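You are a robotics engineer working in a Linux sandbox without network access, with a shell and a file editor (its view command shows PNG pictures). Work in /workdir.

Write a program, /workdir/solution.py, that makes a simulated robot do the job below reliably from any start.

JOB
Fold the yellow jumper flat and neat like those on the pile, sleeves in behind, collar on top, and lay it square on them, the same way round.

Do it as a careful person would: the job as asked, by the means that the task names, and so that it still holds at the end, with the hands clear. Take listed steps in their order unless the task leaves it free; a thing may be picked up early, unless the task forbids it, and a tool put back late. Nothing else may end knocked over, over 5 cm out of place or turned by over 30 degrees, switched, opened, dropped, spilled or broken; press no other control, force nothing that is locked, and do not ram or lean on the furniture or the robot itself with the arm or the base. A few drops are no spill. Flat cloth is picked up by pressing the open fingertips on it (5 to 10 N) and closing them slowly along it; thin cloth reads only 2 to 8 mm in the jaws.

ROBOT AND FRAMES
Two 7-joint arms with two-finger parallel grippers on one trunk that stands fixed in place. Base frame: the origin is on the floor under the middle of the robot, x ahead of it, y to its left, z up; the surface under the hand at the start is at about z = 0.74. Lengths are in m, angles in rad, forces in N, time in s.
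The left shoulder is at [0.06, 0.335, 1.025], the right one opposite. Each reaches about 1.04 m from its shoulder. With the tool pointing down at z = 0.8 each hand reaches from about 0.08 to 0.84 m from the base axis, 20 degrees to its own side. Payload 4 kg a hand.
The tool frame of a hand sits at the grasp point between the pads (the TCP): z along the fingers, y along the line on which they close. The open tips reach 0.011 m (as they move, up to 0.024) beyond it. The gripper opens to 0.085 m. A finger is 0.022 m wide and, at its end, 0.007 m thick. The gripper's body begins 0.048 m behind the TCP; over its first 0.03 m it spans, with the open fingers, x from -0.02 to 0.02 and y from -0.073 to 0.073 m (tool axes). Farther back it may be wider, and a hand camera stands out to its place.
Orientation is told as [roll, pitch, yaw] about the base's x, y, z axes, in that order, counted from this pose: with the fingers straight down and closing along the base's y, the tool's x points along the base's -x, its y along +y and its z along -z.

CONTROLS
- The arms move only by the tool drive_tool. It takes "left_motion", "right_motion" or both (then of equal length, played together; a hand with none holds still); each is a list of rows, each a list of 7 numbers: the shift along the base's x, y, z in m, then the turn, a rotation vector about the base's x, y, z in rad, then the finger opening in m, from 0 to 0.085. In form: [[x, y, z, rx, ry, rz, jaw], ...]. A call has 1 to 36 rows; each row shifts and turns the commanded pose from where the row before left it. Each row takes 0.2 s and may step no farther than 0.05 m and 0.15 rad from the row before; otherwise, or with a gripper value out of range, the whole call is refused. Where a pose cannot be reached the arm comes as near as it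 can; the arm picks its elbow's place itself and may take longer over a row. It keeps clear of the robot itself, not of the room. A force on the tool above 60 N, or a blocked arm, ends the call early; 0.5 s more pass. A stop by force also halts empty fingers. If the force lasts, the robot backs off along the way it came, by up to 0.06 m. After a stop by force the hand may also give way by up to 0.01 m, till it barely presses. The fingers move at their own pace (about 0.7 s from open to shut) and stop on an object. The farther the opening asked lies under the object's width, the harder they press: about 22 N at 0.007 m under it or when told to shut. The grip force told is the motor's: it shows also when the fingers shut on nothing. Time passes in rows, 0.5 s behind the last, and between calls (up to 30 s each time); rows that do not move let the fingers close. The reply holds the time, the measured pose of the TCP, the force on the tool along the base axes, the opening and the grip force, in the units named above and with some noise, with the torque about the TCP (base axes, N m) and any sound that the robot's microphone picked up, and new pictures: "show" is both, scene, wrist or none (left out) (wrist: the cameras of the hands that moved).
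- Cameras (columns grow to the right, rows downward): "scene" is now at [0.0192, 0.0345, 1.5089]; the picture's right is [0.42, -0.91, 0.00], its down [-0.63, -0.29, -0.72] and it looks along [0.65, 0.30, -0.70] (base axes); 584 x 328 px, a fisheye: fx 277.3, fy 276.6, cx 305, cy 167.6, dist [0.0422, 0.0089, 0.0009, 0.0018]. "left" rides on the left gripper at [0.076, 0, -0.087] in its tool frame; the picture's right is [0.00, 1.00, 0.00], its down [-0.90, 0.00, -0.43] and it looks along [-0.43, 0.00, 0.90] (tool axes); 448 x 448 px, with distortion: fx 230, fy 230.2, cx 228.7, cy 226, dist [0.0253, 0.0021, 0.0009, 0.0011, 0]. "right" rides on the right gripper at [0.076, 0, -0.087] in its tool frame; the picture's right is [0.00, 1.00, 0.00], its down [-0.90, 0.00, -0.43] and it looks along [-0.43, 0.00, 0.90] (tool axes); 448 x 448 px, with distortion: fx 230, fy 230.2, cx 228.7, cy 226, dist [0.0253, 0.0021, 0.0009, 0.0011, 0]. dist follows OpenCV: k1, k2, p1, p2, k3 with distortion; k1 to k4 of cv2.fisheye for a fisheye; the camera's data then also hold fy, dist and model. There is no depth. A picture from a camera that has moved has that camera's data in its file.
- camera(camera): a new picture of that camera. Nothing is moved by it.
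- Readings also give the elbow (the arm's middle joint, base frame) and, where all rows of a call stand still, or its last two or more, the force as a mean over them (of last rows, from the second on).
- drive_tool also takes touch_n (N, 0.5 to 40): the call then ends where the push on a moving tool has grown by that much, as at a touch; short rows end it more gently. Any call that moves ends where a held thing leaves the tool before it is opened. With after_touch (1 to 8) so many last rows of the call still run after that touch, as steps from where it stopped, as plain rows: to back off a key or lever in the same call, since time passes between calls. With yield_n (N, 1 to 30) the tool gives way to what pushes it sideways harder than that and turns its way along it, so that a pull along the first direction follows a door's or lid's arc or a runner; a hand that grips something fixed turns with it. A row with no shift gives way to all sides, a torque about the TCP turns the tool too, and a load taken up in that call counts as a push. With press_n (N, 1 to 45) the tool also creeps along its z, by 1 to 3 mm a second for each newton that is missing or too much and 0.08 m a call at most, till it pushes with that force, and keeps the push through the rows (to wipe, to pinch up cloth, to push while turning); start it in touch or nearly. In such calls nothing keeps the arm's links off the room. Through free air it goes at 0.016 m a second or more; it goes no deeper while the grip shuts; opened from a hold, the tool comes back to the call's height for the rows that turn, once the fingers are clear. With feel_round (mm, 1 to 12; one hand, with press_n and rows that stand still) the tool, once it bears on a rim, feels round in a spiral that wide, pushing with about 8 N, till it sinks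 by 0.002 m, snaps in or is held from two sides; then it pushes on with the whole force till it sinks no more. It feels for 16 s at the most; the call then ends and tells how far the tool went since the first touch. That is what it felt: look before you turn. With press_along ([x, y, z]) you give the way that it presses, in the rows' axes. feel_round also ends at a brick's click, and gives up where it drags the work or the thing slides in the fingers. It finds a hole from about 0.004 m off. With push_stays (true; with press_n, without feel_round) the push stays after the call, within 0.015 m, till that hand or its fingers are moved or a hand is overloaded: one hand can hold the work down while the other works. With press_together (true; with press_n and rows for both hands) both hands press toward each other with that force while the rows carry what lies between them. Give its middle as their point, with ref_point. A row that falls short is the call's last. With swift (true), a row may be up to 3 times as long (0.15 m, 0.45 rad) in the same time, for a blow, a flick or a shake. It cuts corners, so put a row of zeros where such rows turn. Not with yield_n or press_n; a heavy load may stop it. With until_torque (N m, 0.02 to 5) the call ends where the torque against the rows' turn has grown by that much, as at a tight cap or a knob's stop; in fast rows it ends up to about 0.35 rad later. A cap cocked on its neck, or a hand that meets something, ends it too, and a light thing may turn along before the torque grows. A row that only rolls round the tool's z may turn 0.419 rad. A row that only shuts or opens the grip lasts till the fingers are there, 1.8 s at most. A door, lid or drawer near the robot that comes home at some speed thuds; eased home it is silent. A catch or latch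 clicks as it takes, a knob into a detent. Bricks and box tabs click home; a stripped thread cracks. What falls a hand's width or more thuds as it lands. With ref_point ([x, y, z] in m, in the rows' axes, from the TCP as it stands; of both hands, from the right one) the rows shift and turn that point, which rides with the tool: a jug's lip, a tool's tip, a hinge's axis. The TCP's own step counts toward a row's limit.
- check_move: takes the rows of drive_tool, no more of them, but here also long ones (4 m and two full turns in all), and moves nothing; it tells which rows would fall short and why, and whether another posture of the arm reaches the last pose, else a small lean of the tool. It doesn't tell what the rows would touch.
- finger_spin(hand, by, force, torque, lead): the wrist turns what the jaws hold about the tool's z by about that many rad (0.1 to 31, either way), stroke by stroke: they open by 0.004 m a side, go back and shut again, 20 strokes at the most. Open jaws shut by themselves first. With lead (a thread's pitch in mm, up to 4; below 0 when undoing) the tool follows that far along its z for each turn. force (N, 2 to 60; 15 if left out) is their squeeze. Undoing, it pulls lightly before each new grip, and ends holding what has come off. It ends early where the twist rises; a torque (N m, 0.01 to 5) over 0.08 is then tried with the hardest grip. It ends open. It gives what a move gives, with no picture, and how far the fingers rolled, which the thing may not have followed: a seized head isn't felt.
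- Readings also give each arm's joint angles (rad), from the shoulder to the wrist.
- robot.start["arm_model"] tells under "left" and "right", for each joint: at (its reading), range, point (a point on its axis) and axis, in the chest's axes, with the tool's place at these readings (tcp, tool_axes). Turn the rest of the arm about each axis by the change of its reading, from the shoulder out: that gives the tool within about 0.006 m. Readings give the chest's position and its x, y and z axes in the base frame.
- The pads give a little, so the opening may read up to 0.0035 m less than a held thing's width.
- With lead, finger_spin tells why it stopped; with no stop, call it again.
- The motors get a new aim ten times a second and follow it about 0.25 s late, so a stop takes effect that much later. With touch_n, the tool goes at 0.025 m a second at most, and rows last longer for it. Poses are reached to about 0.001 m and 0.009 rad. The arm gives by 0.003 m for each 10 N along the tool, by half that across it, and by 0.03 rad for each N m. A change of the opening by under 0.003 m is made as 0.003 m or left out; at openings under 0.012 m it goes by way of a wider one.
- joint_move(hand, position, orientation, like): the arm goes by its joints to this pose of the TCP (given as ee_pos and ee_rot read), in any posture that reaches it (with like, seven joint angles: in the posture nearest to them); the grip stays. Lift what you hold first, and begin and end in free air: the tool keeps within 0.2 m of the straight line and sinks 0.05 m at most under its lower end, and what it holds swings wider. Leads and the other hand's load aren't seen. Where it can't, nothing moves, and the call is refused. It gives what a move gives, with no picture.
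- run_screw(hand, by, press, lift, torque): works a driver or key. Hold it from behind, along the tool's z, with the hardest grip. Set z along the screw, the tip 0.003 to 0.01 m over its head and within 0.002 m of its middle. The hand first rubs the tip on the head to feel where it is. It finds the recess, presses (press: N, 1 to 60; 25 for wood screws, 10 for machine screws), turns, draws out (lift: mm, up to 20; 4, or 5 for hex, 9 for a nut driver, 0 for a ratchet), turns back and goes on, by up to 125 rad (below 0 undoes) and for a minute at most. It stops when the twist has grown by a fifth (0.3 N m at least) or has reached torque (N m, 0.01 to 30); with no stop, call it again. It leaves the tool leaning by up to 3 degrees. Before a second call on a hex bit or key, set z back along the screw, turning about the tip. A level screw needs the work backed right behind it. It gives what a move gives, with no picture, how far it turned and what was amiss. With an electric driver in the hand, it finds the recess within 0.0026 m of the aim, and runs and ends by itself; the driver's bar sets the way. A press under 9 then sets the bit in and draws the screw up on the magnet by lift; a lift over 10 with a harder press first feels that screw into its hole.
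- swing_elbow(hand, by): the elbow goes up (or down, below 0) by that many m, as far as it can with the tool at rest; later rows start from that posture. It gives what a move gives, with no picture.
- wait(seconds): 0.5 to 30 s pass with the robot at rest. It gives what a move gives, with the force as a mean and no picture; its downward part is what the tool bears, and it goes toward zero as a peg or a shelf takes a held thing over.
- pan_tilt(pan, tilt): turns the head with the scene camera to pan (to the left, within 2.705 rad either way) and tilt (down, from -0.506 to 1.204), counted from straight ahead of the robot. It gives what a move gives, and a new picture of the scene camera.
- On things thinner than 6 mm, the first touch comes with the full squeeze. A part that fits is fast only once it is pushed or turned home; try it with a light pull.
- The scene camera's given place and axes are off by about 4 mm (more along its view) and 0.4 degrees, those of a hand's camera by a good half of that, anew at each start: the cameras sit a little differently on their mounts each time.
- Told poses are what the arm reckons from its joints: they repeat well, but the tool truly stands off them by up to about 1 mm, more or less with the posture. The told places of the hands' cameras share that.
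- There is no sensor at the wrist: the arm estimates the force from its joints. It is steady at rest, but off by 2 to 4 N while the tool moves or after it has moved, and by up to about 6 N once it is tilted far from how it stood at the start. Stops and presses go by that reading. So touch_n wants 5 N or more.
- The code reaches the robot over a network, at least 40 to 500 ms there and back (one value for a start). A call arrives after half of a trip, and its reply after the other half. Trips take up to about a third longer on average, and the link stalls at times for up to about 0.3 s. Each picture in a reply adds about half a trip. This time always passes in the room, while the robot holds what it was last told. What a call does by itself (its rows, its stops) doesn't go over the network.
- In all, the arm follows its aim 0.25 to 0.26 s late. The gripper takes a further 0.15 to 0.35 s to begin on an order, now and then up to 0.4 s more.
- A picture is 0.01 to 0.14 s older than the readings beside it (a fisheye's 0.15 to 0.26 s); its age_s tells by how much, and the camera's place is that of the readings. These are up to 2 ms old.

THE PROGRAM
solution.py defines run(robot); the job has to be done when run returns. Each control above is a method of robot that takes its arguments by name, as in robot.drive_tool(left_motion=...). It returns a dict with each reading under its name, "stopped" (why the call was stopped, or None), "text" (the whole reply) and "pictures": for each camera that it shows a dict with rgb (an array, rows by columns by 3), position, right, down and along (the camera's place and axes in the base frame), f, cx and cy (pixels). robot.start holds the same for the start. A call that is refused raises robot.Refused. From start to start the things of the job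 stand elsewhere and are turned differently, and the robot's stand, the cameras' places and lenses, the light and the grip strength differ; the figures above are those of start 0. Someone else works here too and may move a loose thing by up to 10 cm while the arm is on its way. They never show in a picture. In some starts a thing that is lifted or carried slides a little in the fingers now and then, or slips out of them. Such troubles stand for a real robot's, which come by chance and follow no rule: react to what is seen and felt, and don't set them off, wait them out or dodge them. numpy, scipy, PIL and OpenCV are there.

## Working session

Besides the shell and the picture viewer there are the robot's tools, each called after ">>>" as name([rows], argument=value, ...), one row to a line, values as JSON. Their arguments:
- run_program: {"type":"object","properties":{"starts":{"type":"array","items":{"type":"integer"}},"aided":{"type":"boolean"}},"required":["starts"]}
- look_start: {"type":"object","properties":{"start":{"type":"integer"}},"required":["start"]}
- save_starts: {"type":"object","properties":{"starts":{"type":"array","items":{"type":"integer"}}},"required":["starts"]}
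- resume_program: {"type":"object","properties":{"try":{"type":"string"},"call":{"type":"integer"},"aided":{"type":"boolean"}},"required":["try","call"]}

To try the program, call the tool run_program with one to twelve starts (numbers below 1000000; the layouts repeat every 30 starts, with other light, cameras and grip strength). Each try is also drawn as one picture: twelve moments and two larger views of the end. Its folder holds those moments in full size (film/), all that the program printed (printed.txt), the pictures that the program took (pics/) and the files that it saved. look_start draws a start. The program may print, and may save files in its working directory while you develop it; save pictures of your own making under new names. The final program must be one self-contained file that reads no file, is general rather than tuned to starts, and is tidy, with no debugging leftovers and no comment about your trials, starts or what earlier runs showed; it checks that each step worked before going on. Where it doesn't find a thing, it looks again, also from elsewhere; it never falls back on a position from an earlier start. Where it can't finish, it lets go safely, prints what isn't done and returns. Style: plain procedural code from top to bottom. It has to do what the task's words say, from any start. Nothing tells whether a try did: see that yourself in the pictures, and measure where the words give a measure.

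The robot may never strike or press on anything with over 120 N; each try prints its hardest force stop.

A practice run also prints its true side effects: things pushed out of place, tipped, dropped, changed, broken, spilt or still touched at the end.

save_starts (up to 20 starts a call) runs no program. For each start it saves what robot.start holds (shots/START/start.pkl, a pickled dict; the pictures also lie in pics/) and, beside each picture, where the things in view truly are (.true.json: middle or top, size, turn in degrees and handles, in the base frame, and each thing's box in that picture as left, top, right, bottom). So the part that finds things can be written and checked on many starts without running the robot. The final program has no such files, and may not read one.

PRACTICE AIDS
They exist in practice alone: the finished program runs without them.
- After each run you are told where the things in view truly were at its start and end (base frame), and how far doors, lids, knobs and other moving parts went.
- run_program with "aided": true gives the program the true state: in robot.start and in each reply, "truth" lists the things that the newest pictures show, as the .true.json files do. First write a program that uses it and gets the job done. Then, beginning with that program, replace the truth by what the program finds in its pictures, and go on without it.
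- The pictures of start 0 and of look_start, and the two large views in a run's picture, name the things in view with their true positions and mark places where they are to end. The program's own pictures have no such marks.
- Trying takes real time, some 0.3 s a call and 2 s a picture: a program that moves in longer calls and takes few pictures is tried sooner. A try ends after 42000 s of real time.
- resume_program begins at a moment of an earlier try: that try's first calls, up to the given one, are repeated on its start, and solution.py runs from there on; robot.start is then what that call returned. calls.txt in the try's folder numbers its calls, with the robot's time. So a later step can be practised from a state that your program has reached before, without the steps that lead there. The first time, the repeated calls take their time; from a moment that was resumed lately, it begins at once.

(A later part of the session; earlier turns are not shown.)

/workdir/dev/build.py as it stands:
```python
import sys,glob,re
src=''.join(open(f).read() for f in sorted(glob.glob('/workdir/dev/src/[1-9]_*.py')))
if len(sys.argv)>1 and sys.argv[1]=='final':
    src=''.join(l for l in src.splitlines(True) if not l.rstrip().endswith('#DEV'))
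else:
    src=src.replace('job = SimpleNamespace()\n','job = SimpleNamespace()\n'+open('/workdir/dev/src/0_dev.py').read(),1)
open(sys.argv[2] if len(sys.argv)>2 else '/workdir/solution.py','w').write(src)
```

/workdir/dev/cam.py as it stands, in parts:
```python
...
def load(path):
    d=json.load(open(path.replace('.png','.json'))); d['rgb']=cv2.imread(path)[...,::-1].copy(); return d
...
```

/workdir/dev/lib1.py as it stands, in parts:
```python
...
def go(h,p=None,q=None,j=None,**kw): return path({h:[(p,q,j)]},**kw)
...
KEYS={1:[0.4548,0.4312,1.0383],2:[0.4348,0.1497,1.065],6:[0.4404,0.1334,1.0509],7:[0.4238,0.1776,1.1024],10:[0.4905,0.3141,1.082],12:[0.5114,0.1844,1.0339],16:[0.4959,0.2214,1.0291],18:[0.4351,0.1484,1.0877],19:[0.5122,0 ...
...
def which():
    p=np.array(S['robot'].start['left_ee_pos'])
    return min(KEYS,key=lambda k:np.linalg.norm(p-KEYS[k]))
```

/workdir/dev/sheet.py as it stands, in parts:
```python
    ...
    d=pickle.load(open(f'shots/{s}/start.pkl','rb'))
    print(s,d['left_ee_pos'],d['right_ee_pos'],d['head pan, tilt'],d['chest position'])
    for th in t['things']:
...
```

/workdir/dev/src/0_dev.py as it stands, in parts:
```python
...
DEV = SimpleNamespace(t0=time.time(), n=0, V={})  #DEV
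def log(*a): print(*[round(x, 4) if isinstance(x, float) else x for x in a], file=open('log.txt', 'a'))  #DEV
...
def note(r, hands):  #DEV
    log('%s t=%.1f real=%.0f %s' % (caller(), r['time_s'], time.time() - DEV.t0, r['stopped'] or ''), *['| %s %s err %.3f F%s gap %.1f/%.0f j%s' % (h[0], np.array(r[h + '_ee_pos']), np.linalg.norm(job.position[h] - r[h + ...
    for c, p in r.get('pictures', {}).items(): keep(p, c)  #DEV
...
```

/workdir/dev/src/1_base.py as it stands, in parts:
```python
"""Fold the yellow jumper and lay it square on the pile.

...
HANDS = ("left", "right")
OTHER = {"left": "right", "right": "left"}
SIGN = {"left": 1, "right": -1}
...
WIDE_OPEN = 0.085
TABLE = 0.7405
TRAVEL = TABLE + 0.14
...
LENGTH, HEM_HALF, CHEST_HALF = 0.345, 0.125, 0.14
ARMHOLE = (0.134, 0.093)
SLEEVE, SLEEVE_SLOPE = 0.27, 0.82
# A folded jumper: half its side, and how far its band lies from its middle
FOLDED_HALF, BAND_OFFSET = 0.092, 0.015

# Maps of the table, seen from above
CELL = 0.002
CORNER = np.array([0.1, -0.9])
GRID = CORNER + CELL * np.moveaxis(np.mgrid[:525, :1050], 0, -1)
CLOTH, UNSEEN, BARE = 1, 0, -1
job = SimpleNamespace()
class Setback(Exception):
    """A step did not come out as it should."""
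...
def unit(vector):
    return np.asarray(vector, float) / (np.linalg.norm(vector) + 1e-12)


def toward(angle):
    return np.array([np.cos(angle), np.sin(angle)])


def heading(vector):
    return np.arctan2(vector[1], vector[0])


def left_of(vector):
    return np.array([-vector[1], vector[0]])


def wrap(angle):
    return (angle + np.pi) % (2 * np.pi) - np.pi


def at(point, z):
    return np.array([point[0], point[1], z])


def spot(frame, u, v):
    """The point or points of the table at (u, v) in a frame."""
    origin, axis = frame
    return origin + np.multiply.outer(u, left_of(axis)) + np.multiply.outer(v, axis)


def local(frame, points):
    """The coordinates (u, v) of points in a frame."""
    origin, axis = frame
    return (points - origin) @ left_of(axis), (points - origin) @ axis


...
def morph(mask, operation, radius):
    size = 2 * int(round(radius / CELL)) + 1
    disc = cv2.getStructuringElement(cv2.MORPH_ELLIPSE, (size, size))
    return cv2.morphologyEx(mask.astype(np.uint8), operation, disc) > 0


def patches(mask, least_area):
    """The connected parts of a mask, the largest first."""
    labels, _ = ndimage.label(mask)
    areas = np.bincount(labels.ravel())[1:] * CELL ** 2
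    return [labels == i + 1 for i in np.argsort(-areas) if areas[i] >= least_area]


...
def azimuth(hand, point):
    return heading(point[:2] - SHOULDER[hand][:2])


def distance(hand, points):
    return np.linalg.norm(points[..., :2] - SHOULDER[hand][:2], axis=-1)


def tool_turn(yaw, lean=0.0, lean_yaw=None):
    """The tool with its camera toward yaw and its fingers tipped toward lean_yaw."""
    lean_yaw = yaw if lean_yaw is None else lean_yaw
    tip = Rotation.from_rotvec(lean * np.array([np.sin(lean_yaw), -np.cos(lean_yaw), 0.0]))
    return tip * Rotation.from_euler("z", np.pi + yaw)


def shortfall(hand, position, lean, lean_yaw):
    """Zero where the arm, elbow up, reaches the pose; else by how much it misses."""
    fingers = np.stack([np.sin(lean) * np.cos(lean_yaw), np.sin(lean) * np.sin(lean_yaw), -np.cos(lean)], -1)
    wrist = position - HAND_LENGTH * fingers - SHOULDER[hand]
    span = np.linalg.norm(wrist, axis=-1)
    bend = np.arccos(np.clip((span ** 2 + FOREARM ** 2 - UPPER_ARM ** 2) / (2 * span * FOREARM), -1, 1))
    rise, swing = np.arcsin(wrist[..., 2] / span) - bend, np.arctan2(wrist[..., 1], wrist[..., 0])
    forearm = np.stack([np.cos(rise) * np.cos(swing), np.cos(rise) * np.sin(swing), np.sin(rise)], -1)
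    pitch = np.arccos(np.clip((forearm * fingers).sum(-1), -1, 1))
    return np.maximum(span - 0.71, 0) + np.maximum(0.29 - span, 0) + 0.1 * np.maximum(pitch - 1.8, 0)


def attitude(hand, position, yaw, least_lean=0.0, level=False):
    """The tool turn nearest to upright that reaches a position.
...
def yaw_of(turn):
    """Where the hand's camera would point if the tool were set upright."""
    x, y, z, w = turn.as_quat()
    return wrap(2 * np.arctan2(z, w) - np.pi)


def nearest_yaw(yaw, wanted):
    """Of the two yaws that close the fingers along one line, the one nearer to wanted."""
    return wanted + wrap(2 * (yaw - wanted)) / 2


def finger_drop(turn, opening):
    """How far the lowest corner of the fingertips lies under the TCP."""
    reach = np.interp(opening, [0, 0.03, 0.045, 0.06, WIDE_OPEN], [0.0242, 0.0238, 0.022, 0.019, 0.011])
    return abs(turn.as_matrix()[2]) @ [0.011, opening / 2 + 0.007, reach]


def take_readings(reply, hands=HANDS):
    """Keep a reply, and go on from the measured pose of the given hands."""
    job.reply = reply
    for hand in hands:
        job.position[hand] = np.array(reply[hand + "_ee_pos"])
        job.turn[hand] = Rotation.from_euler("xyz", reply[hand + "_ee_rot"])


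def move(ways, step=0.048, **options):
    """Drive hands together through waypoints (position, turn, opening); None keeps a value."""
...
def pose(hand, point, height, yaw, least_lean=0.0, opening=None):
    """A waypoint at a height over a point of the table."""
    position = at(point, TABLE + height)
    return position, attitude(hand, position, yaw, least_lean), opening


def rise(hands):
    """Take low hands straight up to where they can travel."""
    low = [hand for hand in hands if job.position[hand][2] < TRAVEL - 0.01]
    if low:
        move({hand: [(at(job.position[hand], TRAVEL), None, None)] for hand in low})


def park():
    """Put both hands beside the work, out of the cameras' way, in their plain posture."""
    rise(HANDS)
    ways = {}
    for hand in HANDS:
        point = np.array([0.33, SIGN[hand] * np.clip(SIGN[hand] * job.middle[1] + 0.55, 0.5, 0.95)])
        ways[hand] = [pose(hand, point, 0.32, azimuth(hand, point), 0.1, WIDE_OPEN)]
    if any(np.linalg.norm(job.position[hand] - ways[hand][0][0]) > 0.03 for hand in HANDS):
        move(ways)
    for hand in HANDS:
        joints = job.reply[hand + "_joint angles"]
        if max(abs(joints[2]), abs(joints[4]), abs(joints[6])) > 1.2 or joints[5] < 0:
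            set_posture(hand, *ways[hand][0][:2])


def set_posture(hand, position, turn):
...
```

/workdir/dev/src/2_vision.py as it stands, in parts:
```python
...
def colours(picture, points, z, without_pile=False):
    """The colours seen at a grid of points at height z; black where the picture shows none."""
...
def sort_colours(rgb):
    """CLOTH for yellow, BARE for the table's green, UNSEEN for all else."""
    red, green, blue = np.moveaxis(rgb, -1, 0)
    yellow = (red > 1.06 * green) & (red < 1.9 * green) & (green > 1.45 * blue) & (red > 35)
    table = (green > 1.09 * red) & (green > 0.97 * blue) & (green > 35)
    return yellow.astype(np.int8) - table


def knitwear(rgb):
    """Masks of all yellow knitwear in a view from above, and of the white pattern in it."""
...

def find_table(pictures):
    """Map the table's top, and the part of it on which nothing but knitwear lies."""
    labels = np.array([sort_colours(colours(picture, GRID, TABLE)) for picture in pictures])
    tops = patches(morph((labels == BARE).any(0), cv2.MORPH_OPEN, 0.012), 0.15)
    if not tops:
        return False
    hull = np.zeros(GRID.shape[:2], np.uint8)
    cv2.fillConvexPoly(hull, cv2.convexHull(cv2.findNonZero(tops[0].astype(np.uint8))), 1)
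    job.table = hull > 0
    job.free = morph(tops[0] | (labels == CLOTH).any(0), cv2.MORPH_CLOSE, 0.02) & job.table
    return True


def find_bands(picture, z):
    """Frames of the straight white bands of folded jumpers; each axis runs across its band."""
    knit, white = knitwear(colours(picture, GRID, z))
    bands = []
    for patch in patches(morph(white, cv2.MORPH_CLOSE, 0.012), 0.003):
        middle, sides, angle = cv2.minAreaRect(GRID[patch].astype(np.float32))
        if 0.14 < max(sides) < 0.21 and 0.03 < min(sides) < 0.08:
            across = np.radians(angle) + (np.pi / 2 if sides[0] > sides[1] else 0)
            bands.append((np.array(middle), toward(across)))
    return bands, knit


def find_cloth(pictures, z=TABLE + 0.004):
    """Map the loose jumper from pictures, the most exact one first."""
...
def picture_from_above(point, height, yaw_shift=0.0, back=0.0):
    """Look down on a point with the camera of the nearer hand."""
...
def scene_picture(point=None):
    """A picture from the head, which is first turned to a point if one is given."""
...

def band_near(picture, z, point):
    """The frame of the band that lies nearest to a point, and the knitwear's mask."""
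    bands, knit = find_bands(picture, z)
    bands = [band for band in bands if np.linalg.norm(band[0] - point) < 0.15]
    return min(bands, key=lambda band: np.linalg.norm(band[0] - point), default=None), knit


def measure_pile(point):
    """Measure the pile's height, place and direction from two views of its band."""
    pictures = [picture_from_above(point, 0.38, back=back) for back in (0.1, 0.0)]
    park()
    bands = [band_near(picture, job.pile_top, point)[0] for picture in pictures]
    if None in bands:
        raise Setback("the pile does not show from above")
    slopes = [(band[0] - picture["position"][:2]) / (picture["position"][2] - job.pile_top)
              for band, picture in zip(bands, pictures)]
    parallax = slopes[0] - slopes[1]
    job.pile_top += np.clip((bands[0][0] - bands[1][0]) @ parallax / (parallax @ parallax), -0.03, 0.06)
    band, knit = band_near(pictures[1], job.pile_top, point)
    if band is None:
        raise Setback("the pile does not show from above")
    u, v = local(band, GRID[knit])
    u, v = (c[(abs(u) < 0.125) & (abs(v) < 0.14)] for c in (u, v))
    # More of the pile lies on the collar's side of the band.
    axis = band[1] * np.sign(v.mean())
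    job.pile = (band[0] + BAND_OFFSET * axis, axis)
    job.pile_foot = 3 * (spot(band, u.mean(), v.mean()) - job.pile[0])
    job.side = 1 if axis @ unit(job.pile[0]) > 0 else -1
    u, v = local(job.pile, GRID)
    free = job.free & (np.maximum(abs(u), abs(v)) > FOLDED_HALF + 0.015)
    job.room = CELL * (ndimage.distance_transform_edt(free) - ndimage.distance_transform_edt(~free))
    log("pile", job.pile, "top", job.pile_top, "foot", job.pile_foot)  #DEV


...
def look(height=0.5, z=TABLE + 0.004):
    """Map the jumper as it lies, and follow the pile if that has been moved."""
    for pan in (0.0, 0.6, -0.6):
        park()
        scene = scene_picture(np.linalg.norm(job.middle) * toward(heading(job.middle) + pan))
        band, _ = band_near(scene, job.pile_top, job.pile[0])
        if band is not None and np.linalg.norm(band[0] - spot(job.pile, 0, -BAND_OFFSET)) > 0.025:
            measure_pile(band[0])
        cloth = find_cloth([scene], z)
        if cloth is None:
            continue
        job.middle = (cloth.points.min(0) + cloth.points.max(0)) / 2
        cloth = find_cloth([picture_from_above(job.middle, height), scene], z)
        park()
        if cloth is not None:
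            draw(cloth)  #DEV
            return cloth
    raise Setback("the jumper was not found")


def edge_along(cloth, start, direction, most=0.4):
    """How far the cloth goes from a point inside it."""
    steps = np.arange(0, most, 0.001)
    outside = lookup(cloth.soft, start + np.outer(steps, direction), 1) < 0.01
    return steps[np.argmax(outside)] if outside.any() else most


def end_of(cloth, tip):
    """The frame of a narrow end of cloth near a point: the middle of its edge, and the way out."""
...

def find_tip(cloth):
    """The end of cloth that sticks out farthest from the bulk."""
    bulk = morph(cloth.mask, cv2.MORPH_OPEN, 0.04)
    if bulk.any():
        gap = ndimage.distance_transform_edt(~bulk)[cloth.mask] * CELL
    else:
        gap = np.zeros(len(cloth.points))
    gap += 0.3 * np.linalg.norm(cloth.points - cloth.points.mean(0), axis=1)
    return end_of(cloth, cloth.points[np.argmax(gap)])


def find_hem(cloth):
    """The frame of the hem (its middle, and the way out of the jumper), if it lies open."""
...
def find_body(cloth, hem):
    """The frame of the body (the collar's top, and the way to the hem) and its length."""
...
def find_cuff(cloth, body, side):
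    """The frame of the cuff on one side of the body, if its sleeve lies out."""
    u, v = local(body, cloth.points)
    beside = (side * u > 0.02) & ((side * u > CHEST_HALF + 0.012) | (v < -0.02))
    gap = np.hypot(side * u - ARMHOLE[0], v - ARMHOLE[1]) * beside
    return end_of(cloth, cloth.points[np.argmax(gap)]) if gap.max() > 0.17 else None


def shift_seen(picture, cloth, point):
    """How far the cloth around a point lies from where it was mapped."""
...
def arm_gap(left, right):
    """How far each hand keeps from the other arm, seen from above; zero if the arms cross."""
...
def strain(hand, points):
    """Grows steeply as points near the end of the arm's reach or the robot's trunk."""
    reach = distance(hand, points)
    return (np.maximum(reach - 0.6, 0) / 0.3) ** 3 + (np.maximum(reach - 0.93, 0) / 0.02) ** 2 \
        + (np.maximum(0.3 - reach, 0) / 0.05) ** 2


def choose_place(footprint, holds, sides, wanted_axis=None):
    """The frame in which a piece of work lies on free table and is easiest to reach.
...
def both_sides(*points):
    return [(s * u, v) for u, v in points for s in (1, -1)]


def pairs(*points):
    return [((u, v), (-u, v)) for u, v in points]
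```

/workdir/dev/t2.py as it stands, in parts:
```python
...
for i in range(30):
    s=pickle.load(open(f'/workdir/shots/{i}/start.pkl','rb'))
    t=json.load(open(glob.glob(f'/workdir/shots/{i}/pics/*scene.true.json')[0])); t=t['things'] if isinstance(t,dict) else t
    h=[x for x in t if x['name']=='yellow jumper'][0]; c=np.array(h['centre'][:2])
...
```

View /workdir/dev/a.png

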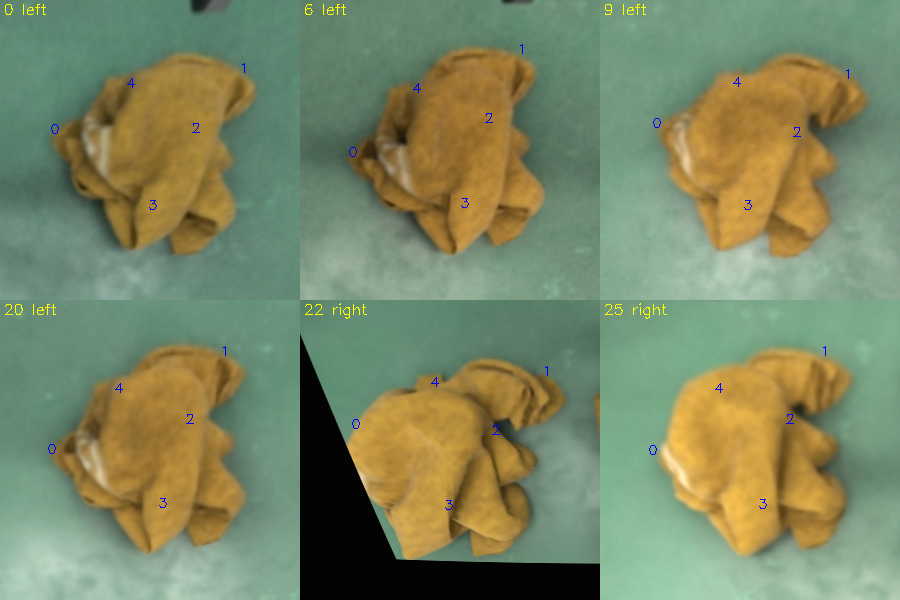

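```bash
cd /workdir/dev/src; python3 - <<'E'
import re
s=open('2_vision.py').read()
def sub(name,new):
    global s
    m=re.search(r'^def %s\(.*?(?=^def |^# ---)'%name,s,re.S|re.M); s=s[:m.start()]+new.strip('\n')+'\n\n\n'+s[m.end():]
sub('find_table','''
def find_table(pictures):
    """Map the table's top, and the part of it on which nothing but knitwear lies."""
    top, yellow = np.zeros((2,) + GRID.shape[:2], bool)
    for picture in pictures:
        rgb = colours(picture, GRID, TABLE)
        labels, green = sort_colours(rgb), rgb[..., 1]
        bright = (labels == BARE) & (green > 0.55 * np.percentile(green[labels == BARE], 80))
        for patch in patches(morph(bright, cv2.MORPH_OPEN, 0.02), 0.15)[:1]:
            top |= patch
        yellow |= labels == CLOTH
    if not top.any():
        return False
    hull = np.zeros(top.shape, np.uint8)
    cv2.fillConvexPoly(hull, cv2.convexHull(cv2.findNonZero(top.astype(np.uint8))), 1)
    job.table = hull > 0
    job.free = morph(top | yellow & job.table, cv2.MORPH_CLOSE, 0.03) & job.table
    return True
''')
sub('find_bands','''
def find_piles(picture):
    """The middles of the patches of knitwear that could be the pile, the likeliest first."""
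    knit, white = knitwear(colours(picture, GRID, job.pile_top))
    found = []
    for patch in patches(morph(knit, cv2.MORPH_OPEN, 0.03), 0.015):
        found.append(((white & patch).sum() / patch.sum(), GRID[patch].mean(0)))
    return [middle for share, middle in sorted(found, key=lambda item: -item[0])]
''')
sub('band_near','''
def find_band(picture, z, point):
    """The frame of the straight white band near a point (its axis runs across it), and the knitwear."""
    knit, white = knitwear(colours(picture, GRID, z))
    white &= np.linalg.norm(GRID - point, axis=-1) < 0.17
    for patch in patches(morph(white, cv2.MORPH_CLOSE, 0.012), 0.003):
        middle, sides, angle = cv2.minAreaRect(GRID[patch].astype(np.float32))
        if 0.14 < max(sides) < 0.215 and 0.03 < min(sides) < 0.08:
            return (np.array(middle), toward(np.radians(angle) + (sides[0] > sides[1]) * np.pi / 2)), knit
    return None, knit
''')
s=s.replace('band_near(picture, job.pile_top, point)[0]','find_band(picture, job.pile_top, point)[0]').replace('band_near(pictures[1]','find_band(pictures[1]')
sub('survey','''
def find_pile(scene, near=None):
    """Measure the first likely patch of a scene picture that proves to be the pile."""
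    for point in find_piles(scene):
        if near is None or np.linalg.norm(point - near) < 0.16:
            try:
                measure_pile(point)
                return True
            except Setback as setback:
                print(setback)
    return False


def survey():
    """Find the table and the pile, looking about until both show."""
    for hand in HANDS:
        set_posture(hand, np.array([0.42, 0.5 * SIGN[hand], 1.08]), tool_turn(0.0, 0.2))
    park()
    pictures = [job.robot.start["pictures"]["scene"]]
    for pan in (0.0, 0.6, -0.6):
        pictures.append(scene_picture(0.55 * toward(heading(job.middle) + pan)))
        if find_table(pictures) and find_pile(pictures[-1]):
            return
    raise Setback("the table or the pile was not found")
''')
s=s.replace('''        band, _ = band_near(scene, job.pile_top, job.pile[0])
        if band is not None and np.linalg.norm(band[0] - spot(job.pile, 0, -BAND_OFFSET)) > 0.025:
            measure_pile(band[0])
''','''        pile_top = spot(job.pile, *np.mgrid[-0.08:0.08:20j, -0.08:0.08:20j])
        if (sort_colours(colours(scene, pile_top, job.pile_top)) == BARE).mean() > 0.05:
            find_pile(scene, job.pile[0])
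''')
sub('find_tip','''
def find_tip(cloth):
    """The end of cloth that sticks out farthest from the bulk."""
    bulk = morph(morph(cloth.mask, cv2.MORPH_CLOSE, 0.012), cv2.MORPH_OPEN, 0.045)
    if bulk.any():
        gap = ndimage.distance_transform_edt(~bulk)[cloth.mask]
    else:
        gap = np.linalg.norm(cloth.points - cloth.points.mean(0), axis=1)
    return end_of(cloth, cloth.points[np.argmax(gap)])
''')
open('2_vision.py','w').write(s)
E
cat > 3_steps.py <<'E'
# ---------------------------------------------------------------- handling cloth

def holds(hand):
    return job.reply[hand + "_finger_gap"] > 0.0008


def carry(ways, **options):
    """Move hands that hold cloth, and check that they still do."""
    reply = move(ways, **options)
    if not all(holds(hand) for hand in ways):
        raise Setback("the cloth has slipped from the fingers")
    return reply


def pinch(cloth, grips, opening, least_lean=0.0, one_sided=False, floor=TABLE, yaws=None):
    """Pinch up cloth.  grips gives each hand a point and the line to close along.

    With one_sided, the finger that the line points away from stays on the point
    and the other one sweeps the cloth up to it.  Returns the points that were taken.
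    """
    hover, lines, points = {}, {}, {}
    for hand, (point, line) in grips.items():
        yaw = nearest_yaw(heading(line) + np.pi / 2, yaws[hand] if yaws else azimuth(hand, point))
        turn = attitude(hand, at(point, floor + 0.04), yaw, least_lean, level=True)
        lines[hand] = turn.apply([0, 1, 0])[:2]
        lines[hand] *= np.sign(lines[hand] @ line) * opening / 2 * one_sided
        hover[hand] = [(at(point + lines[hand], floor + height), turn, opening) for height in (0.13, 0.07)]
        halfway = (job.position[hand] + hover[hand][0][0]) / 2
        middle_yaw = azimuth(hand, halfway) + wrap(yaw_of(turn) - azimuth(hand, point)) / 2
        hover[hand].insert(0, (halfway, attitude(hand, halfway, middle_yaw), opening))
    pictures = move(hover, show="wrist")["pictures"]
    ways = {}
    for hand, (point, _) in grips.items():
        point = points[hand] = point + shift_seen(pictures[hand], cloth, point)
        z = floor + finger_drop(job.turn[hand], opening) - 0.0003
        ways[hand] = [(at(point + lines[hand], z + 0.012), None, None), (at(point + lines[hand], z), None, None)]
        for shut, follow, lift in ((1, 0, 0.0003), (2, 1, 0.0006), (3, 2, 0.0009), (3, 3, 0.0012), (3, 3, 0.0014)):
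            ways[hand].append((at(point + lines[hand] * (1 - follow / 3), z + lift), None, opening * (1 - shut / 3)))
    move(ways)
    move({hand: [(job.position[hand] + [0, 0, 0.012], None, None)] for hand in grips}, show=DEV.show)
    for hand in grips:
        if job.reply[hand + "_finger_force"] < 12 and job.reply[hand + "_finger_gap"] > 0.0045:
            move({hand: [(None, None, 0.003), (None, None, 0.0)]})
    if not all(holds(hand) for hand in grips):
        raise Setback("a pinch took no cloth")
    return points


def set_down(hand, point, yaw, least_lean=0.0, floor=TABLE, opening=0.04):
    """The waypoint at which the fingers can open just over a point."""
    turn = attitude(hand, at(point, floor + 0.04), yaw, least_lean)
    return at(point, floor + max(finger_drop(turn, opening), finger_drop(turn, 0.0)) + 0.003), turn, None


def let_go(hands, opening=0.04):
    """Open the fingers where they are and take the hands up."""
    move({hand: [(None, None, opening), (job.position[hand] + [0, 0, 0.04], None, None),
                 (at(job.position[hand], max(TRAVEL + 0.01, job.position[hand][2] + 0.05)), None, None)]
          for hand in hands})


def put_down():
    """After a setback: lower onto the table whatever is still held, and let go."""
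    holding = [hand for hand in HANDS if job.opening[hand] == 0 and holds(hand)]
    high = [hand for hand in holding if job.position[hand][2] > TABLE + 0.07]
    for hand in HANDS:
        if hand not in high and job.opening[hand] < WIDE_OPEN:
            let_go([hand])
    for hand in high:
        free = GRID[job.room > 0.14]
        point = free[np.argmin(np.linalg.norm(free - job.position[hand][:2], axis=1) + strain(hand, free))]
        yaw = azimuth(hand, point)
        move({hand: [pose(hand, point, max(job.position[hand][2] - TABLE, 0.2), yaw), pose(hand, point, 0.08, yaw)]})
        let_go([hand], WIDE_OPEN)


# ---------------------------------------------------------------- opening the jumper

def hanging_length(picture, hand):
    """How far the cloth hangs down from a hand."""
    position = job.position[hand]
    heights = np.arange(TABLE, position[2] - 0.15, 0.005)
    across = left_of(unit(position[:2] - picture["position"][:2]))
    points = np.tile(position[:2] + np.outer(np.arange(-0.07, 0.07, 0.003), across), (len(heights), 1, 1))
    seen = (sort_colours(colours(picture, points, heights[:, None], True)) == CLOTH).sum(1) >= 3
    return position[2] - (heights[np.argmax(seen)] if seen.any() else heights[-1])


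def pinch_end(cloth, hand, end):
    pinch(cloth, {hand: (spot(end, 0, -0.02), left_of(end[1]))}, 0.06)


def take_lowest_end(holder):
    """Let the jumper hang from one hand, trail its lowest end on the table and take that with the other.

    Returns the length that hung.
    """
    taker = OTHER[holder]
    ends = [((0, 0.0), None), (None, (0, 0.12)), ((0, 0.0), (0, 0.36))]
    trail, _ = choose_place(both_sides((0.04, -0.03), (0.07, 0.1), (0.07, 0.22)),
                            [pair[::SIGN[taker]] for pair in ends], [1])
    start, over = job.position[holder][:2], spot(trail, 0, 0.02)
    yaw = azimuth(holder, over)
    carry({holder: [pose(holder, start, 0.15, yaw_of(job.turn[holder])), pose(holder, (start + over) / 2, 0.42, yaw),
                    pose(holder, over, 0.62, yaw), pose(holder, over, 0.77, yaw)]})
    length = hanging_length(scene_picture(), holder)
    log("length", length)  #DEV
    ahead = [spot(trail, 0, v) for v in (0.06, 0.2, 0.36)]
    heights = [length - 0.02, length - 0.14, max(length - 0.29, 0.15)]
    carry({holder: [pose(holder, point, height, azimuth(holder, point)) for point, height in zip(ahead, heights)]})
    cloth = find_cloth([scene_picture()])
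    if cloth is None:
        raise Setback("the trailing end does not show")
    u, v = local(trail, cloth.points)
    end = end_of(cloth, cloth.points[np.argmin(v + (abs(u) > 0.15))])
    log("end", end, local(trail, end[0]))  #DEV
    pinch_end(cloth, taker, end)
    return length


def lay_by_cuffs(length):
    """Stretch the jumper between its cuffs and lay it down so that its hem lies open."""
    half = min(length - 0.06, 0.66) / 2
    place, side = choose_place(both_sides((0.13, 0.0), (0.14, -0.1), (0.15, -0.21), (0.21, -0.24)),
                               pairs((half, 0.03), (0.21, -0.26), (0.115, -0.01), (0.115, -0.01)), [1, -1])
    path = [(half - 0.08, 0.03, 0.42), (half, 0.03, 0.40), (half, 0.03, 0.29), (half - 0.01, -0.17, 0.13),
            (0.22, -0.26, 0.07)]
    ways = {}
    for hand in HANDS:
        points = [(spot(place, side * SIGN[hand] * u, v), height) for u, v, height in path]
        ways[hand] = [pose(hand, point, height, azimuth(hand, point)) for point, height in points]
        first = at(job.position[hand], max(job.position[hand][2], TABLE + 0.2))
        ways[hand].insert(0, (first, attitude(hand, first, yaw_of(job.turn[hand])), None))
    carry({hand: way[:3] for hand, way in ways.items()}, show=DEV.scene)
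    carry({hand: way[3:] for hand, way in ways.items()})
    let_go(HANDS, 0.06)
    job.middle = spot(place, 0, -0.11)


def open_by_cuffs(cloth, hand, end):
    """Take one end, pass from lowest end to lowest end until both cuffs are held, and lay them out."""
    pinch_end(cloth, hand, end)
    for _ in range(3):
        length = take_lowest_end(hand)
        if length > 0.61:
            return lay_by_cuffs(length)
        move({hand: [pose(hand, job.position[hand][:2], 0.12, yaw_of(job.turn[hand]))]})
        move({hand: [(None, None, WIDE_OPEN), pose(hand, *parking(hand))]})
        hand = OTHER[hand]
    raise Setback("the cuffs were not found")


def lay_by_hem(cloth, hem, face_up=False):
    """Hang the jumper from the corners of its hem and lay it out flat."""
    corners = {side: spot(hem, side * (HEM_HALF - 0.026), -0.013) for side in (1, -1)}
    side = max((1, -1), key=lambda s: arm_gap(corners[s], corners[-s]))
    grips = {hand: (corners[side * SIGN[hand]], side * SIGN[hand] * left_of(hem[1])) for hand in HANDS}
    points = pinch(cloth, grips, 0.036, 0.25, one_sided=True)
    half = np.linalg.norm(points["left"] - points["right"]) / 2
    if face_up:  #DEV
        place, side = choose_place(both_sides((0.12, 0.345), (0.15, 0.1), (0.14, -0.17)), pairs((0.11, -0.12), (0.11, 0.33), (0.12, 0.04), (0.12, 0.04)), [-job.side])  #DEV
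    else:  #DEV
        place, side = choose_place(both_sides((0.13, 0.35), (0.16, 0.2), (0.19, 0.05), (0.14, -0.18)),
                               pairs((0.11, -0.12), (0.1, 0.33), (0.07, 0.02), (0.07, 0.33))
                               + [((0.14, -0.17), None), (None, (-0.14, -0.17))], [job.side], job.pile[1])
    yaw = heading(side * place[1])
    ways = {}
    for hand in HANDS:
        path = [spot(place, side * SIGN[hand] * half, v) for v in (-0.16, -0.04, 0.2, 0.332)]
        ways[hand] = [pose(hand, points[hand], 0.12, yaw_of(job.turn[hand]), 0.25),
                      pose(hand, (points[hand] + path[0]) / 2, 0.38, yaw, 0.25), pose(hand, path[0], 0.6, yaw, 0.25)]
        ways[hand] += [pose(hand, point, height, yaw, 0.25) for point, height in zip(path, (0.55, 0.335, 0.11))]
        ways[hand].append(set_down(hand, path[3], yaw, 0.25))
    carry({hand: way[:3] for hand, way in ways.items()}, show=DEV.scene)
    carry({hand: way[3:] for hand, way in ways.items()})
    if DEV.V.get("early") and not face_up:  #DEV
        carry({hand: [pose(hand, spot(place, side * SIGN[hand] * 0.085, 0.332), 0.04, yaw - SIGN[hand] * 0.0, 0.25), set_down(hand, spot(place, side * SIGN[hand] * 0.066, 0.332), yaw, 0.25)] for hand in HANDS})  #DEV
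        let_go(HANDS, 0.02); job.middle = spot(place, 0, 0.1); return place  #DEV
    let_go(HANDS)
    job.middle = spot(place, 0, 0.1)
    return place


def lay_by_shoulders(cloth, body, u0):  #DEV
    side = max((1, -1), key=lambda s: arm_gap(spot(body, s * u0, 0), spot(body, -s * u0, 0)))  #DEV
    top = 0.002 + (u0 - 0.047) * 0.47  #DEV
    grips = {hand: (spot(body, side * SIGN[hand] * u0, top + 0.026), -body[1]) for hand in HANDS}  #DEV
    yaws = {hand: heading(-side * SIGN[hand] * left_of(body[1])) for hand in HANDS}  #DEV
    points = pinch(cloth, grips, 0.036, 0.5, one_sided=True, yaws=yaws)  #DEV
    half = np.linalg.norm(points["left"] - points["right"]) / 2  #DEV
    place, side = choose_place(both_sides((0.17, 0.35), (0.19, 0.2), (0.15, 0.0)), pairs((0.11, 0.36), (0.1, 0.33), (0.07, 0.02), (0.07, 0.33)), [job.side], job.pile[1])  #DEV
    f = heading(side * place[1]); ways = {}  #DEV
    for hand in HANDS:  #DEV
        y0 = f - SIGN[hand] * np.pi / 2; y1 = y0 + SIGN[hand] * DEV.V.get("air", 0) * side  #DEV
        path = [spot(place, side * SIGN[hand] * half, v) for v in (0.39, 0.36, 0.17, top + 0.026)]  #DEV
        ways[hand] = [pose(hand, points[hand], 0.15, yaw_of(job.turn[hand]), 0.5), pose(hand, (points[hand] + path[0]) / 2, 0.4, y0, 0.5), pose(hand, path[0], 0.4, y1, 0.4)]  #DEV
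        ways[hand] += [pose(hand, point, height, y1, 0.4) for point, height in zip(path[1:], (0.31, 0.11))] + [set_down(hand, path[3], y1, 0.4)]  #DEV
    carry({hand: way[:3] for hand, way in ways.items()}, show="scene")  #DEV
    carry({hand: way[3:] for hand, way in ways.items()})  #DEV
    let_go(HANDS); job.middle = spot(place, 0, 0.17)  #DEV
    return place  #DEV


def lay_out():
    """Bring the jumper to lie flat and face down.  Returns its map, its frame and its length."""
    cloth = look()
    laid = None
    for _ in range(DEV.V.get("rounds", 4)):
        hem = find_hem(cloth)
        if hem is None and laid is not None and DEV.V.get("early"):  #DEV
            hem = (spot(laid, 0, LENGTH), laid[1])  #DEV
        if hem is None:
            end = find_tip(cloth)
            open_by_cuffs(cloth, "left" if end[0][1] > cloth.points[:, 1].mean() else "right", end)
            laid = None
        else:
            body, length = find_body(cloth, hem)
            face_up = cloth.white.sum() * CELL ** 2 > 0.001
            log("body", body, length, "white", cloth.white.sum() * CELL ** 2)  #DEV
            if DEV.V.get("sh") and laid is not None and length > 0.28:  #DEV
                laid = lay_by_shoulders(cloth, body, DEV.V["sh"]); cloth = look(); hem = find_hem(cloth)  #DEV
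                return (cloth,) + (find_body(cloth, hem) if hem else (laid, LENGTH))  #DEV
            if laid is not None and length > 0.3 and not face_up:
                return cloth, body, length
            laid = lay_by_hem(cloth, hem, DEV.V.get("sh"))
        cloth = look()
    raise Setback("the jumper does not lie flat")


# ---------------------------------------------------------------- folding

def hand_for(*points):
    return min(HANDS, key=lambda hand: sum(strain(hand, point) + 0.1 * distance(hand, point) for point in points))


def fold_sleeve(cloth, body, side):
    """Carry a cuff over the back, which folds the armhole in, and lay the sleeve toward the hem."""
    cuff = find_cuff(cloth, body, side)
    log("cuff", side, cuff, cuff and local(body, cuff[0]), cuff and local((0 * body[0], body[1]), cuff[1]))  #DEV
    if cuff is None or local(body, cuff[0])[1] > 0.2:
        return
    reach = SLEEVE - 0.03
    pulled = (2 * FOLD - ARMHOLE[0] - reach * np.cos(SLEEVE_SLOPE), ARMHOLE[1] + reach * np.sin(SLEEVE_SLOPE))
    path = [(0.27, 0.0, 0.13), (0.2, 0.16, 0.19), (0.0, 0.22, 0.14), pulled + (0.04,)]
    points = [spot(body, side * u, v) for u, v, _ in path]
    grip, rest = spot(cuff, 0, -0.028), spot(body, -side * 0.035, 0.3)
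    hand = hand_for(grip, points[0], points[-1])
    aim = heading(spot(body, -side * 0.1, 0.27) - spot(body, 0, 0.093))
    swing = wrap(aim - heading(cuff[1]) - side * 1.9) + side * 1.9 - side * DEV.V.get("twist", 0) * np.pi
    pinch(cloth, {hand: (grip, cuff[1])}, 0.036, one_sided=True, yaws={hand: azimuth(hand, points[1]) - swing / 2})
    yaw = yaw_of(job.turn[hand])
    way = [pose(hand, grip, 0.07, yaw)]
    way += [pose(hand, point, height, yaw + swing * share)
            for point, (_, _, height), share in zip(points, path, (0.3, 0.6, 0.85, 1))]
    carry({hand: way}, show=DEV.scene)
    carry({hand: [set_down(hand, rest, yaw + swing, opening=0.03)]})
    let_go([hand], 0.03)


def sticking_out(cloth, body, length):
    """The point (u, v) that lies farthest outside the strip that the sides are folded to."""
    u, v = local(body, cloth.points)
    worst = abs(u) > abs(u).max() - 0.004
    best = np.argmax(abs(u))
    worst &= (np.sign(u) == np.sign(u[best])) & (abs(v - v[best]) < 0.08)
    return u[best], np.clip(v[worst].mean(), 0.03, length - 0.015)


def fold_in(cloth, body, u, v):
    """Fold the edge at (u, v) over onto the back, about the strip's side."""
    side, flap = np.sign(u), abs(u) - FOLD
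    grip = spot(body, u - side * 0.022, v)
    goal = spot(body, side * (FOLD - flap + 0.002), v)
    hand = hand_for(grip, goal)
    pinch(cloth, {hand: (grip, side * left_of(body[1]))}, 0.032, one_sided=True)
    yaw = yaw_of(job.turn[hand])
    carry({hand: [pose(hand, spot(body, side * FOLD, v), 0.025 + 0.6 * flap, yaw), set_down(hand, goal, yaw, opening=0.025)]})
    let_go([hand], 0.025)


def fold_sides(cloth, body, length):
    """Fold the sleeves and both sides onto the back, to the width of the pile."""
    for side in (1, -1):
        fold_sleeve(cloth, body, side)
        cloth = look(0.42)
    for _ in range(DEV.V.get("fixes", 4)):
        u, v = sticking_out(cloth, body, length)
        log("out", u, v)  #DEV
        if abs(u) < FOLD + 0.014:
            break
        fold_in(cloth, body, u, v)
        cloth = look(0.42)
    return cloth


def pair_grips(frame, u, v, line):
    """Grips for both hands at u to either side, and the yaws that turn their cameras inward."""
    side = max((1, -1), key=lambda s: arm_gap(spot(frame, s * u, v[s]), spot(frame, -s * u, v[-s])))
    grips = {hand: (spot(frame, side * SIGN[hand] * u, v[side * SIGN[hand]]), line[side * SIGN[hand]]) for hand in HANDS}
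    return grips, {hand: heading(side * frame[1]) - SIGN[hand] * 1.2 for hand in HANDS}


def fold_in_half(cloth, body):
    """Bring the shoulders over onto the hem.  Returns the frame of the packet's middle."""
    middle = (spot(body, 0, LENGTH / 2), body[1])
    top, hem = (np.median([edge_along(cloth, spot(middle, u, 0), s * body[1]) for u in (-0.04, 0, 0.04)]) for s in (-1, 1))
    shoulders = {s: 0.026 - edge_along(cloth, spot(middle, s * 0.066, 0), -body[1]) for s in (1, -1)}
    log("top", top, "hem", hem, shoulders)  #DEV
    grips, yaws = pair_grips(middle, 0.066, shoulders, {1: -body[1], -1: -body[1]})
    points = pinch(cloth, grips, 0.036, 0.5, one_sided=True, yaws=yaws)
    crease = (hem - top) / 2
    ways = {}
    for hand, point in points.items():
        u, v = local(middle, point)
        yaw, goal = yaw_of(job.turn[hand]), 2 * crease - v + 0.008
        ways[hand] = [pose(hand, spot(middle, u, v + (goal - v) * share), height, yaw, 0.5)
                      for share, height in ((0.15, 0.08), (0.5, 0.135), (0.85, 0.075))]
        ways[hand].append(set_down(hand, spot(middle, u, goal), yaw, 0.5, TABLE + 0.003))
    carry(ways, show=DEV.scene)
    let_go(HANDS)
    job.middle = spot(middle, 0, (crease + hem) / 2)
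    return job.middle, body[1]


def measure_packet(cloth, packet):
    """The frame of the packet's middle, and its width and length."""
    middle, sides, angle = cv2.minAreaRect(cloth.points.astype(np.float32))
    turn = wrap(4 * (np.radians(angle) - heading(packet[1]))) / 4
    frame = (np.array(middle), toward(heading(packet[1]) + turn))
    size = np.ptp(local(frame, cloth.points), axis=1)
    log("packet", frame, size, "fill", len(cloth.points) * CELL ** 2 / size.prod())  #DEV
    return frame, size


def lay_on_pile(cloth, packet):
    """Take the packet by its collar end, through all layers, and draw it onto the pile."""
    packet, size = measure_packet(cloth, packet)
    kind = DEV.V.get("T", 1)
    way = -1 if kind in (4, 5) else 1
    axis = way * packet[1]
    frame, goal = (packet[0], axis), (job.pile[0], way * job.pile[1])
    ends = {s: edge_along(cloth, spot(frame, s * 0.062, 0), axis) - 0.03 for s in (1, -1)}
    if kind == 2:
        grips, yaws = pair_grips(frame, size[0] / 2 - 0.03, ends, {s: unit(axis + s * left_of(axis)) for s in (1, -1)})
    elif kind == 3:
        grips, yaws = pair_grips(frame, size[0] / 2 - 0.028, {s: ends[s] + 0.008 for s in (1, -1)}, {s: s * left_of(axis) for s in (1, -1)})
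        yaws = None
    elif kind in (5, 6):
        point = spot(frame, 0, edge_along(cloth, frame[0], axis) - 0.03)
        grips, yaws = {hand_for(point, job.pile[0]): (point, axis)}, None
    else:
        grips, yaws = pair_grips(frame, 0.062, ends, {1: axis, -1: axis})
    lean = 0.5 if len(grips) == 2 else 0.0
    points = pinch(cloth, grips, 0.045, lean, one_sided=True, yaws=yaws)
    turn, height = wrap(heading(goal[1]) - heading(axis)), job.pile_top - TABLE
    ways = {}
    for hand, point in points.items():
        u, v = local(frame, point)
        yaw = yaw_of(job.turn[hand])
        ways[hand] = [pose(hand, spot(frame, u, v - 0.03), 0.09, yaw, lean), pose(hand, spot(frame, u, v - 0.08), height + 0.2, yaw, lean),
                      pose(hand, spot(goal, u, -0.09), height + 0.2, yaw + turn, lean),
                      pose(hand, spot(goal, u, -0.07), height + 0.155, yaw + turn, lean),
                      pose(hand, spot(goal, u, v - 0.045), height + 0.075, yaw + turn, lean),
                      set_down(hand, spot(goal, u, v), yaw + turn, lean, job.pile_top, 0.045)]
    carry({hand: way[:3] for hand, way in ways.items()}, show=DEV.scene)
    carry({hand: way[3:] for hand, way in ways.items()}, show=DEV.show)
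    let_go(list(grips), 0.045)


def run(robot):
    job.robot, job.position, job.turn = robot, {}, {}
    job.opening = {hand: WIDE_OPEN for hand in HANDS}
    take_readings(robot.start)
    job.middle = (job.position["left"][:2] + job.position["right"][:2]) / 2
    job.pile_top = TABLE + 0.05
    DEV.V = variant(robot); DEV.show, DEV.scene = "wrist", "scene"; log(DEV.V)  #DEV
    survey()
    for attempt in range(3):
        try:
            cloth, body, length = lay_out()
            break
        except Setback as setback:
            print(setback); log("SETBACK", setback)
            put_down()
    else:
        return
    try:
        cloth = fold_sides(cloth, body, length)
        packet = fold_in_half(cloth, body)
        cloth = look(0.35, TABLE + 0.01)
        measure_pile(job.pile[0])
        lay_on_pile(cloth, packet)
    except Setback as setback:
        print(setback); log("SETBACK", setback)
        put_down()
    park()
    picture_from_above(job.pile[0], 0.3)
    picture_from_above(job.pile[0], 0.2, back=0.0, yaw_shift=0.0)
    park()
    print("real", round(time.time() - DEV.t0))  #DEV
E
python3 - <<'E'
s=open('1_base.py').read()
s=s.replace('''FOLDED_HALF, BAND_OFFSET = 0.092, 0.015
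''','''FOLDED_HALF, BAND_OFFSET = 0.092, 0.015
FOLD = FOLDED_HALF - 0.004
''')
s=s.replace('''def park():
    """Put both hands beside the work, out of the cameras' way, in their plain posture."""
    rise(HANDS)
    ways = {}
    for hand in HANDS:
        point = np.array([0.33, SIGN[hand] * np.clip(SIGN[hand] * job.middle[1] + 0.55, 0.5, 0.95)])
        ways[hand] = [pose(hand, point, 0.32, azimuth(hand, point), 0.1, WIDE_OPEN)]
''','''def parking(hand):
    """The waypoint at which a hand waits beside the work, out of the cameras' way."""
    point = np.array([0.33, SIGN[hand] * np.clip(SIGN[hand] * job.middle[1] + 0.55, 0.5, 0.95)])
    return pose(hand, point, 0.32, azimuth(hand, point), 0.1, WIDE_OPEN)


def park():
    """Let both hands wait beside the work, in their plain posture."""
    rise(HANDS)
    ways = {hand: [parking(hand)] for hand in HANDS}
''')
open('1_base.py','w').write(s)
s=open('3_steps.py').read().replace('pose(hand, *parking(hand))','parking(hand)'); open('3_steps.py','w').write(s)
import pickle,numpy as np
K={i:np.round(np.r_[(d:=pickle.load(open(f'/workdir/shots/{i}/start.pkl','rb')))['left_ee_pos'],d['right_ee_pos']],3).tolist() for i in range(30)}
open('0_dev.py','a').write(f'''KEYS = {K}  #DEV
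def variant(robot):  #DEV
    p = np.r_[robot.start["left_ee_pos"], robot.start["right_ee_pos"]]; k = min(KEYS, key=lambda k: np.linalg.norm(p - KEYS[k]))  #DEV
    return dict(VARIANTS.get(k, {{}}), layout=k)  #DEV
''')
E
cat > 4_var.py <<'E'
VARIANTS = {  #DEV
 21: dict(twist=0, T=1), 16: dict(twist=2, T=2), 19: dict(twist=1, T=3), 6: dict(twist=0, early=1, T=4), 12: dict(twist=2, early=1, T=5), 25: dict(twist=2, T=6),  #DEV
 18: dict(sh=0.11, T=1), 22: dict(sh=0.095, air=1.4, T=3), 28: dict(sh=0.095, air=0, T=2), 0: dict(twist=2, T=1), 17: dict(twist=0, T=2), 10: dict(twist=2, T=1)}  #DEV
E
cd /workdir; python3 dev/build.py dev dev/sol.py; cat > dev/t1.py <<'E'
import sys,pickle,glob,json; sys.path.insert(0,'/workdir/dev')
from sol import *
import sol; sol.log=lambda *a:None
costs=[]
sol.log=lambda *a: costs.append(a[1][0]) if a[0]=='place' else None
ims=[]
for i in range(30):
    s=pickle.load(open(f'/workdir/shots/{i}/start.pkl','rb')); P=s['pictures']
    t=json.load(open(glob.glob(f'/workdir/shots/{i}/pics/*scene.true.json')[0])); t=t['things'] if isinstance(t,dict) else t
    h=[x for x in t if x['name']=='yellow jumper'][0]; p=max([x for x in t if 'folded' in x['name']],key=lambda x:x['centre'][2])
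    ok=find_table([P['scene']]); ax=toward(np.radians(p['yaw']+90)); job.pile_top=.791
    job.pile=(np.array(p['centre'][:2]),ax); job.pile_foot=np.zeros(2); job.side=1 if ax[0]>0 else -1
    pl=np.linalg.norm(find_piles(P['scene'])[0]-job.pile[0])
    im=colours(P['scene'],GRID,TABLE).clip(0,255).astype(np.uint8); im[~job.table]//=3; im[job.table&~job.free]=(255,0,0)
    u,v=local(job.pile,GRID); free=job.table&(np.maximum(abs(u),abs(v))>.107); job.room=CELL*(ndimage.distance_transform_edt(free)-ndimage.distance_transform_edt(~free))
    costs.clear(); t0=time.time()
    def dr(f,pts,c): cv2.polylines(im,[np.array([((spot(f,*q)-CORNER)/CELL)[::-1] for q in pts]).astype(np.int32)],False,c,4)
    taker='left' if job.side>0 else 'right'
    ends = [((0, 0.0), None), (None, (0, 0.12)), ((0, 0.0), (0, 0.36))]
    f,_=choose_place(both_sides((0.04, -0.03), (0.07, 0.1), (0.07, 0.22)),[q[::SIGN[taker]] for q in ends],[1]); dr(f,[(0,0),(0,.36),(.03,.33)],(255,255,255))
    f,sd=choose_place(both_sides((0.13, 0.0), (0.14, -0.1), (0.15, -0.21), (0.21, -0.24)),pairs((.32, 0.03), (0.21, -0.26), (0.115, -0.01), (0.115, -0.01)), [1, -1]); dr(f,[(.21,-.26),(.125,-.2),(.125,0),(-.125,0),(-.125,-.2),(-.21,-.26)],(0,0,255))
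    f,_=choose_place(both_sides((0.13, 0.35), (0.16, 0.2), (0.19, 0.05), (0.14, -0.18)),pairs((0.11, -0.12), (0.1, 0.33), (0.07, 0.02), (0.07, 0.33))+[((0.14, -0.17), None), (None, (-0.14, -0.17))], [job.side], job.pile[1]); dr(f,[(.14,-.18),(.19,.05),(.125,.345),(-.125,.345),(-.19,.05),(-.14,-.18)],(255,0,255))
    print(i,round(pl,2),np.round(costs,1),end=' | '); im=cv2.resize(im[::-1,::-1],None,fx=.3,fy=.3,interpolation=cv2.INTER_AREA); cv2.putText(im,str(i),(3,14),0,.5,(255,255,0),1); ims.append(im)
print(time.time()-t0)
cv2.imwrite('/workdir/dev/a.png',np.vstack([np.hstack(ims[i:i+5]) for i in range(0,30,5)])[...,::-1])
E
python3 dev/t1.py
```

```text
0 0.03 [0.1 0.5 2.2] | 1 0.02 [0.  0.  1.9] | 2 0.04 [0.  0.  2.8] | 3 0.01 [0.  0.2 1.5] | 4 0.04 [0.  0.  0.7] | 5 0.04 [0.  0.  0.4] | 6 0.01 [0.  0.  1.1] | 7 0.04 [0.  0.  2.5] | 8 0.04 [0.  0.2 3.2] | 9 0.01 [0.  0.  0.8] | 10 0.02 [0.  0.  3.2] | 11 0.01 [0.  0.  1.1] | 12 0.02 [0.  0.  2.1] | 13 0.02 [0.  0.1 3.1] | 14 0.03 [0.  0.  0.2] | 15 0.05 [0.  0.3 2.2] | 16 0.03 [0.  0.  1.3] | 17 0.03 [0.  0.  0.2] | 18 0.02 [0.  0.  1.1] | 19 0.02 [0.  0.  1.1] | 20 0.03 [0.  0.1 2.1] | 21 0.03 [0.  0.  1.1] | 22 0.02 [0.  0.  0.7] | 23 0.03 [0.  0.  0.7] | 24 0.03 [0.  0.  3.9] | 25 0.03 [0.  0.  1.5] | 26 0.04 [0.  0.1 2. ] | 27 0.02 [0.  0.  1.1] | 28 0.03 [0. 0. 1.] | 29 0.04 [0.  0.  0.8] | 0.5613002777099609
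```

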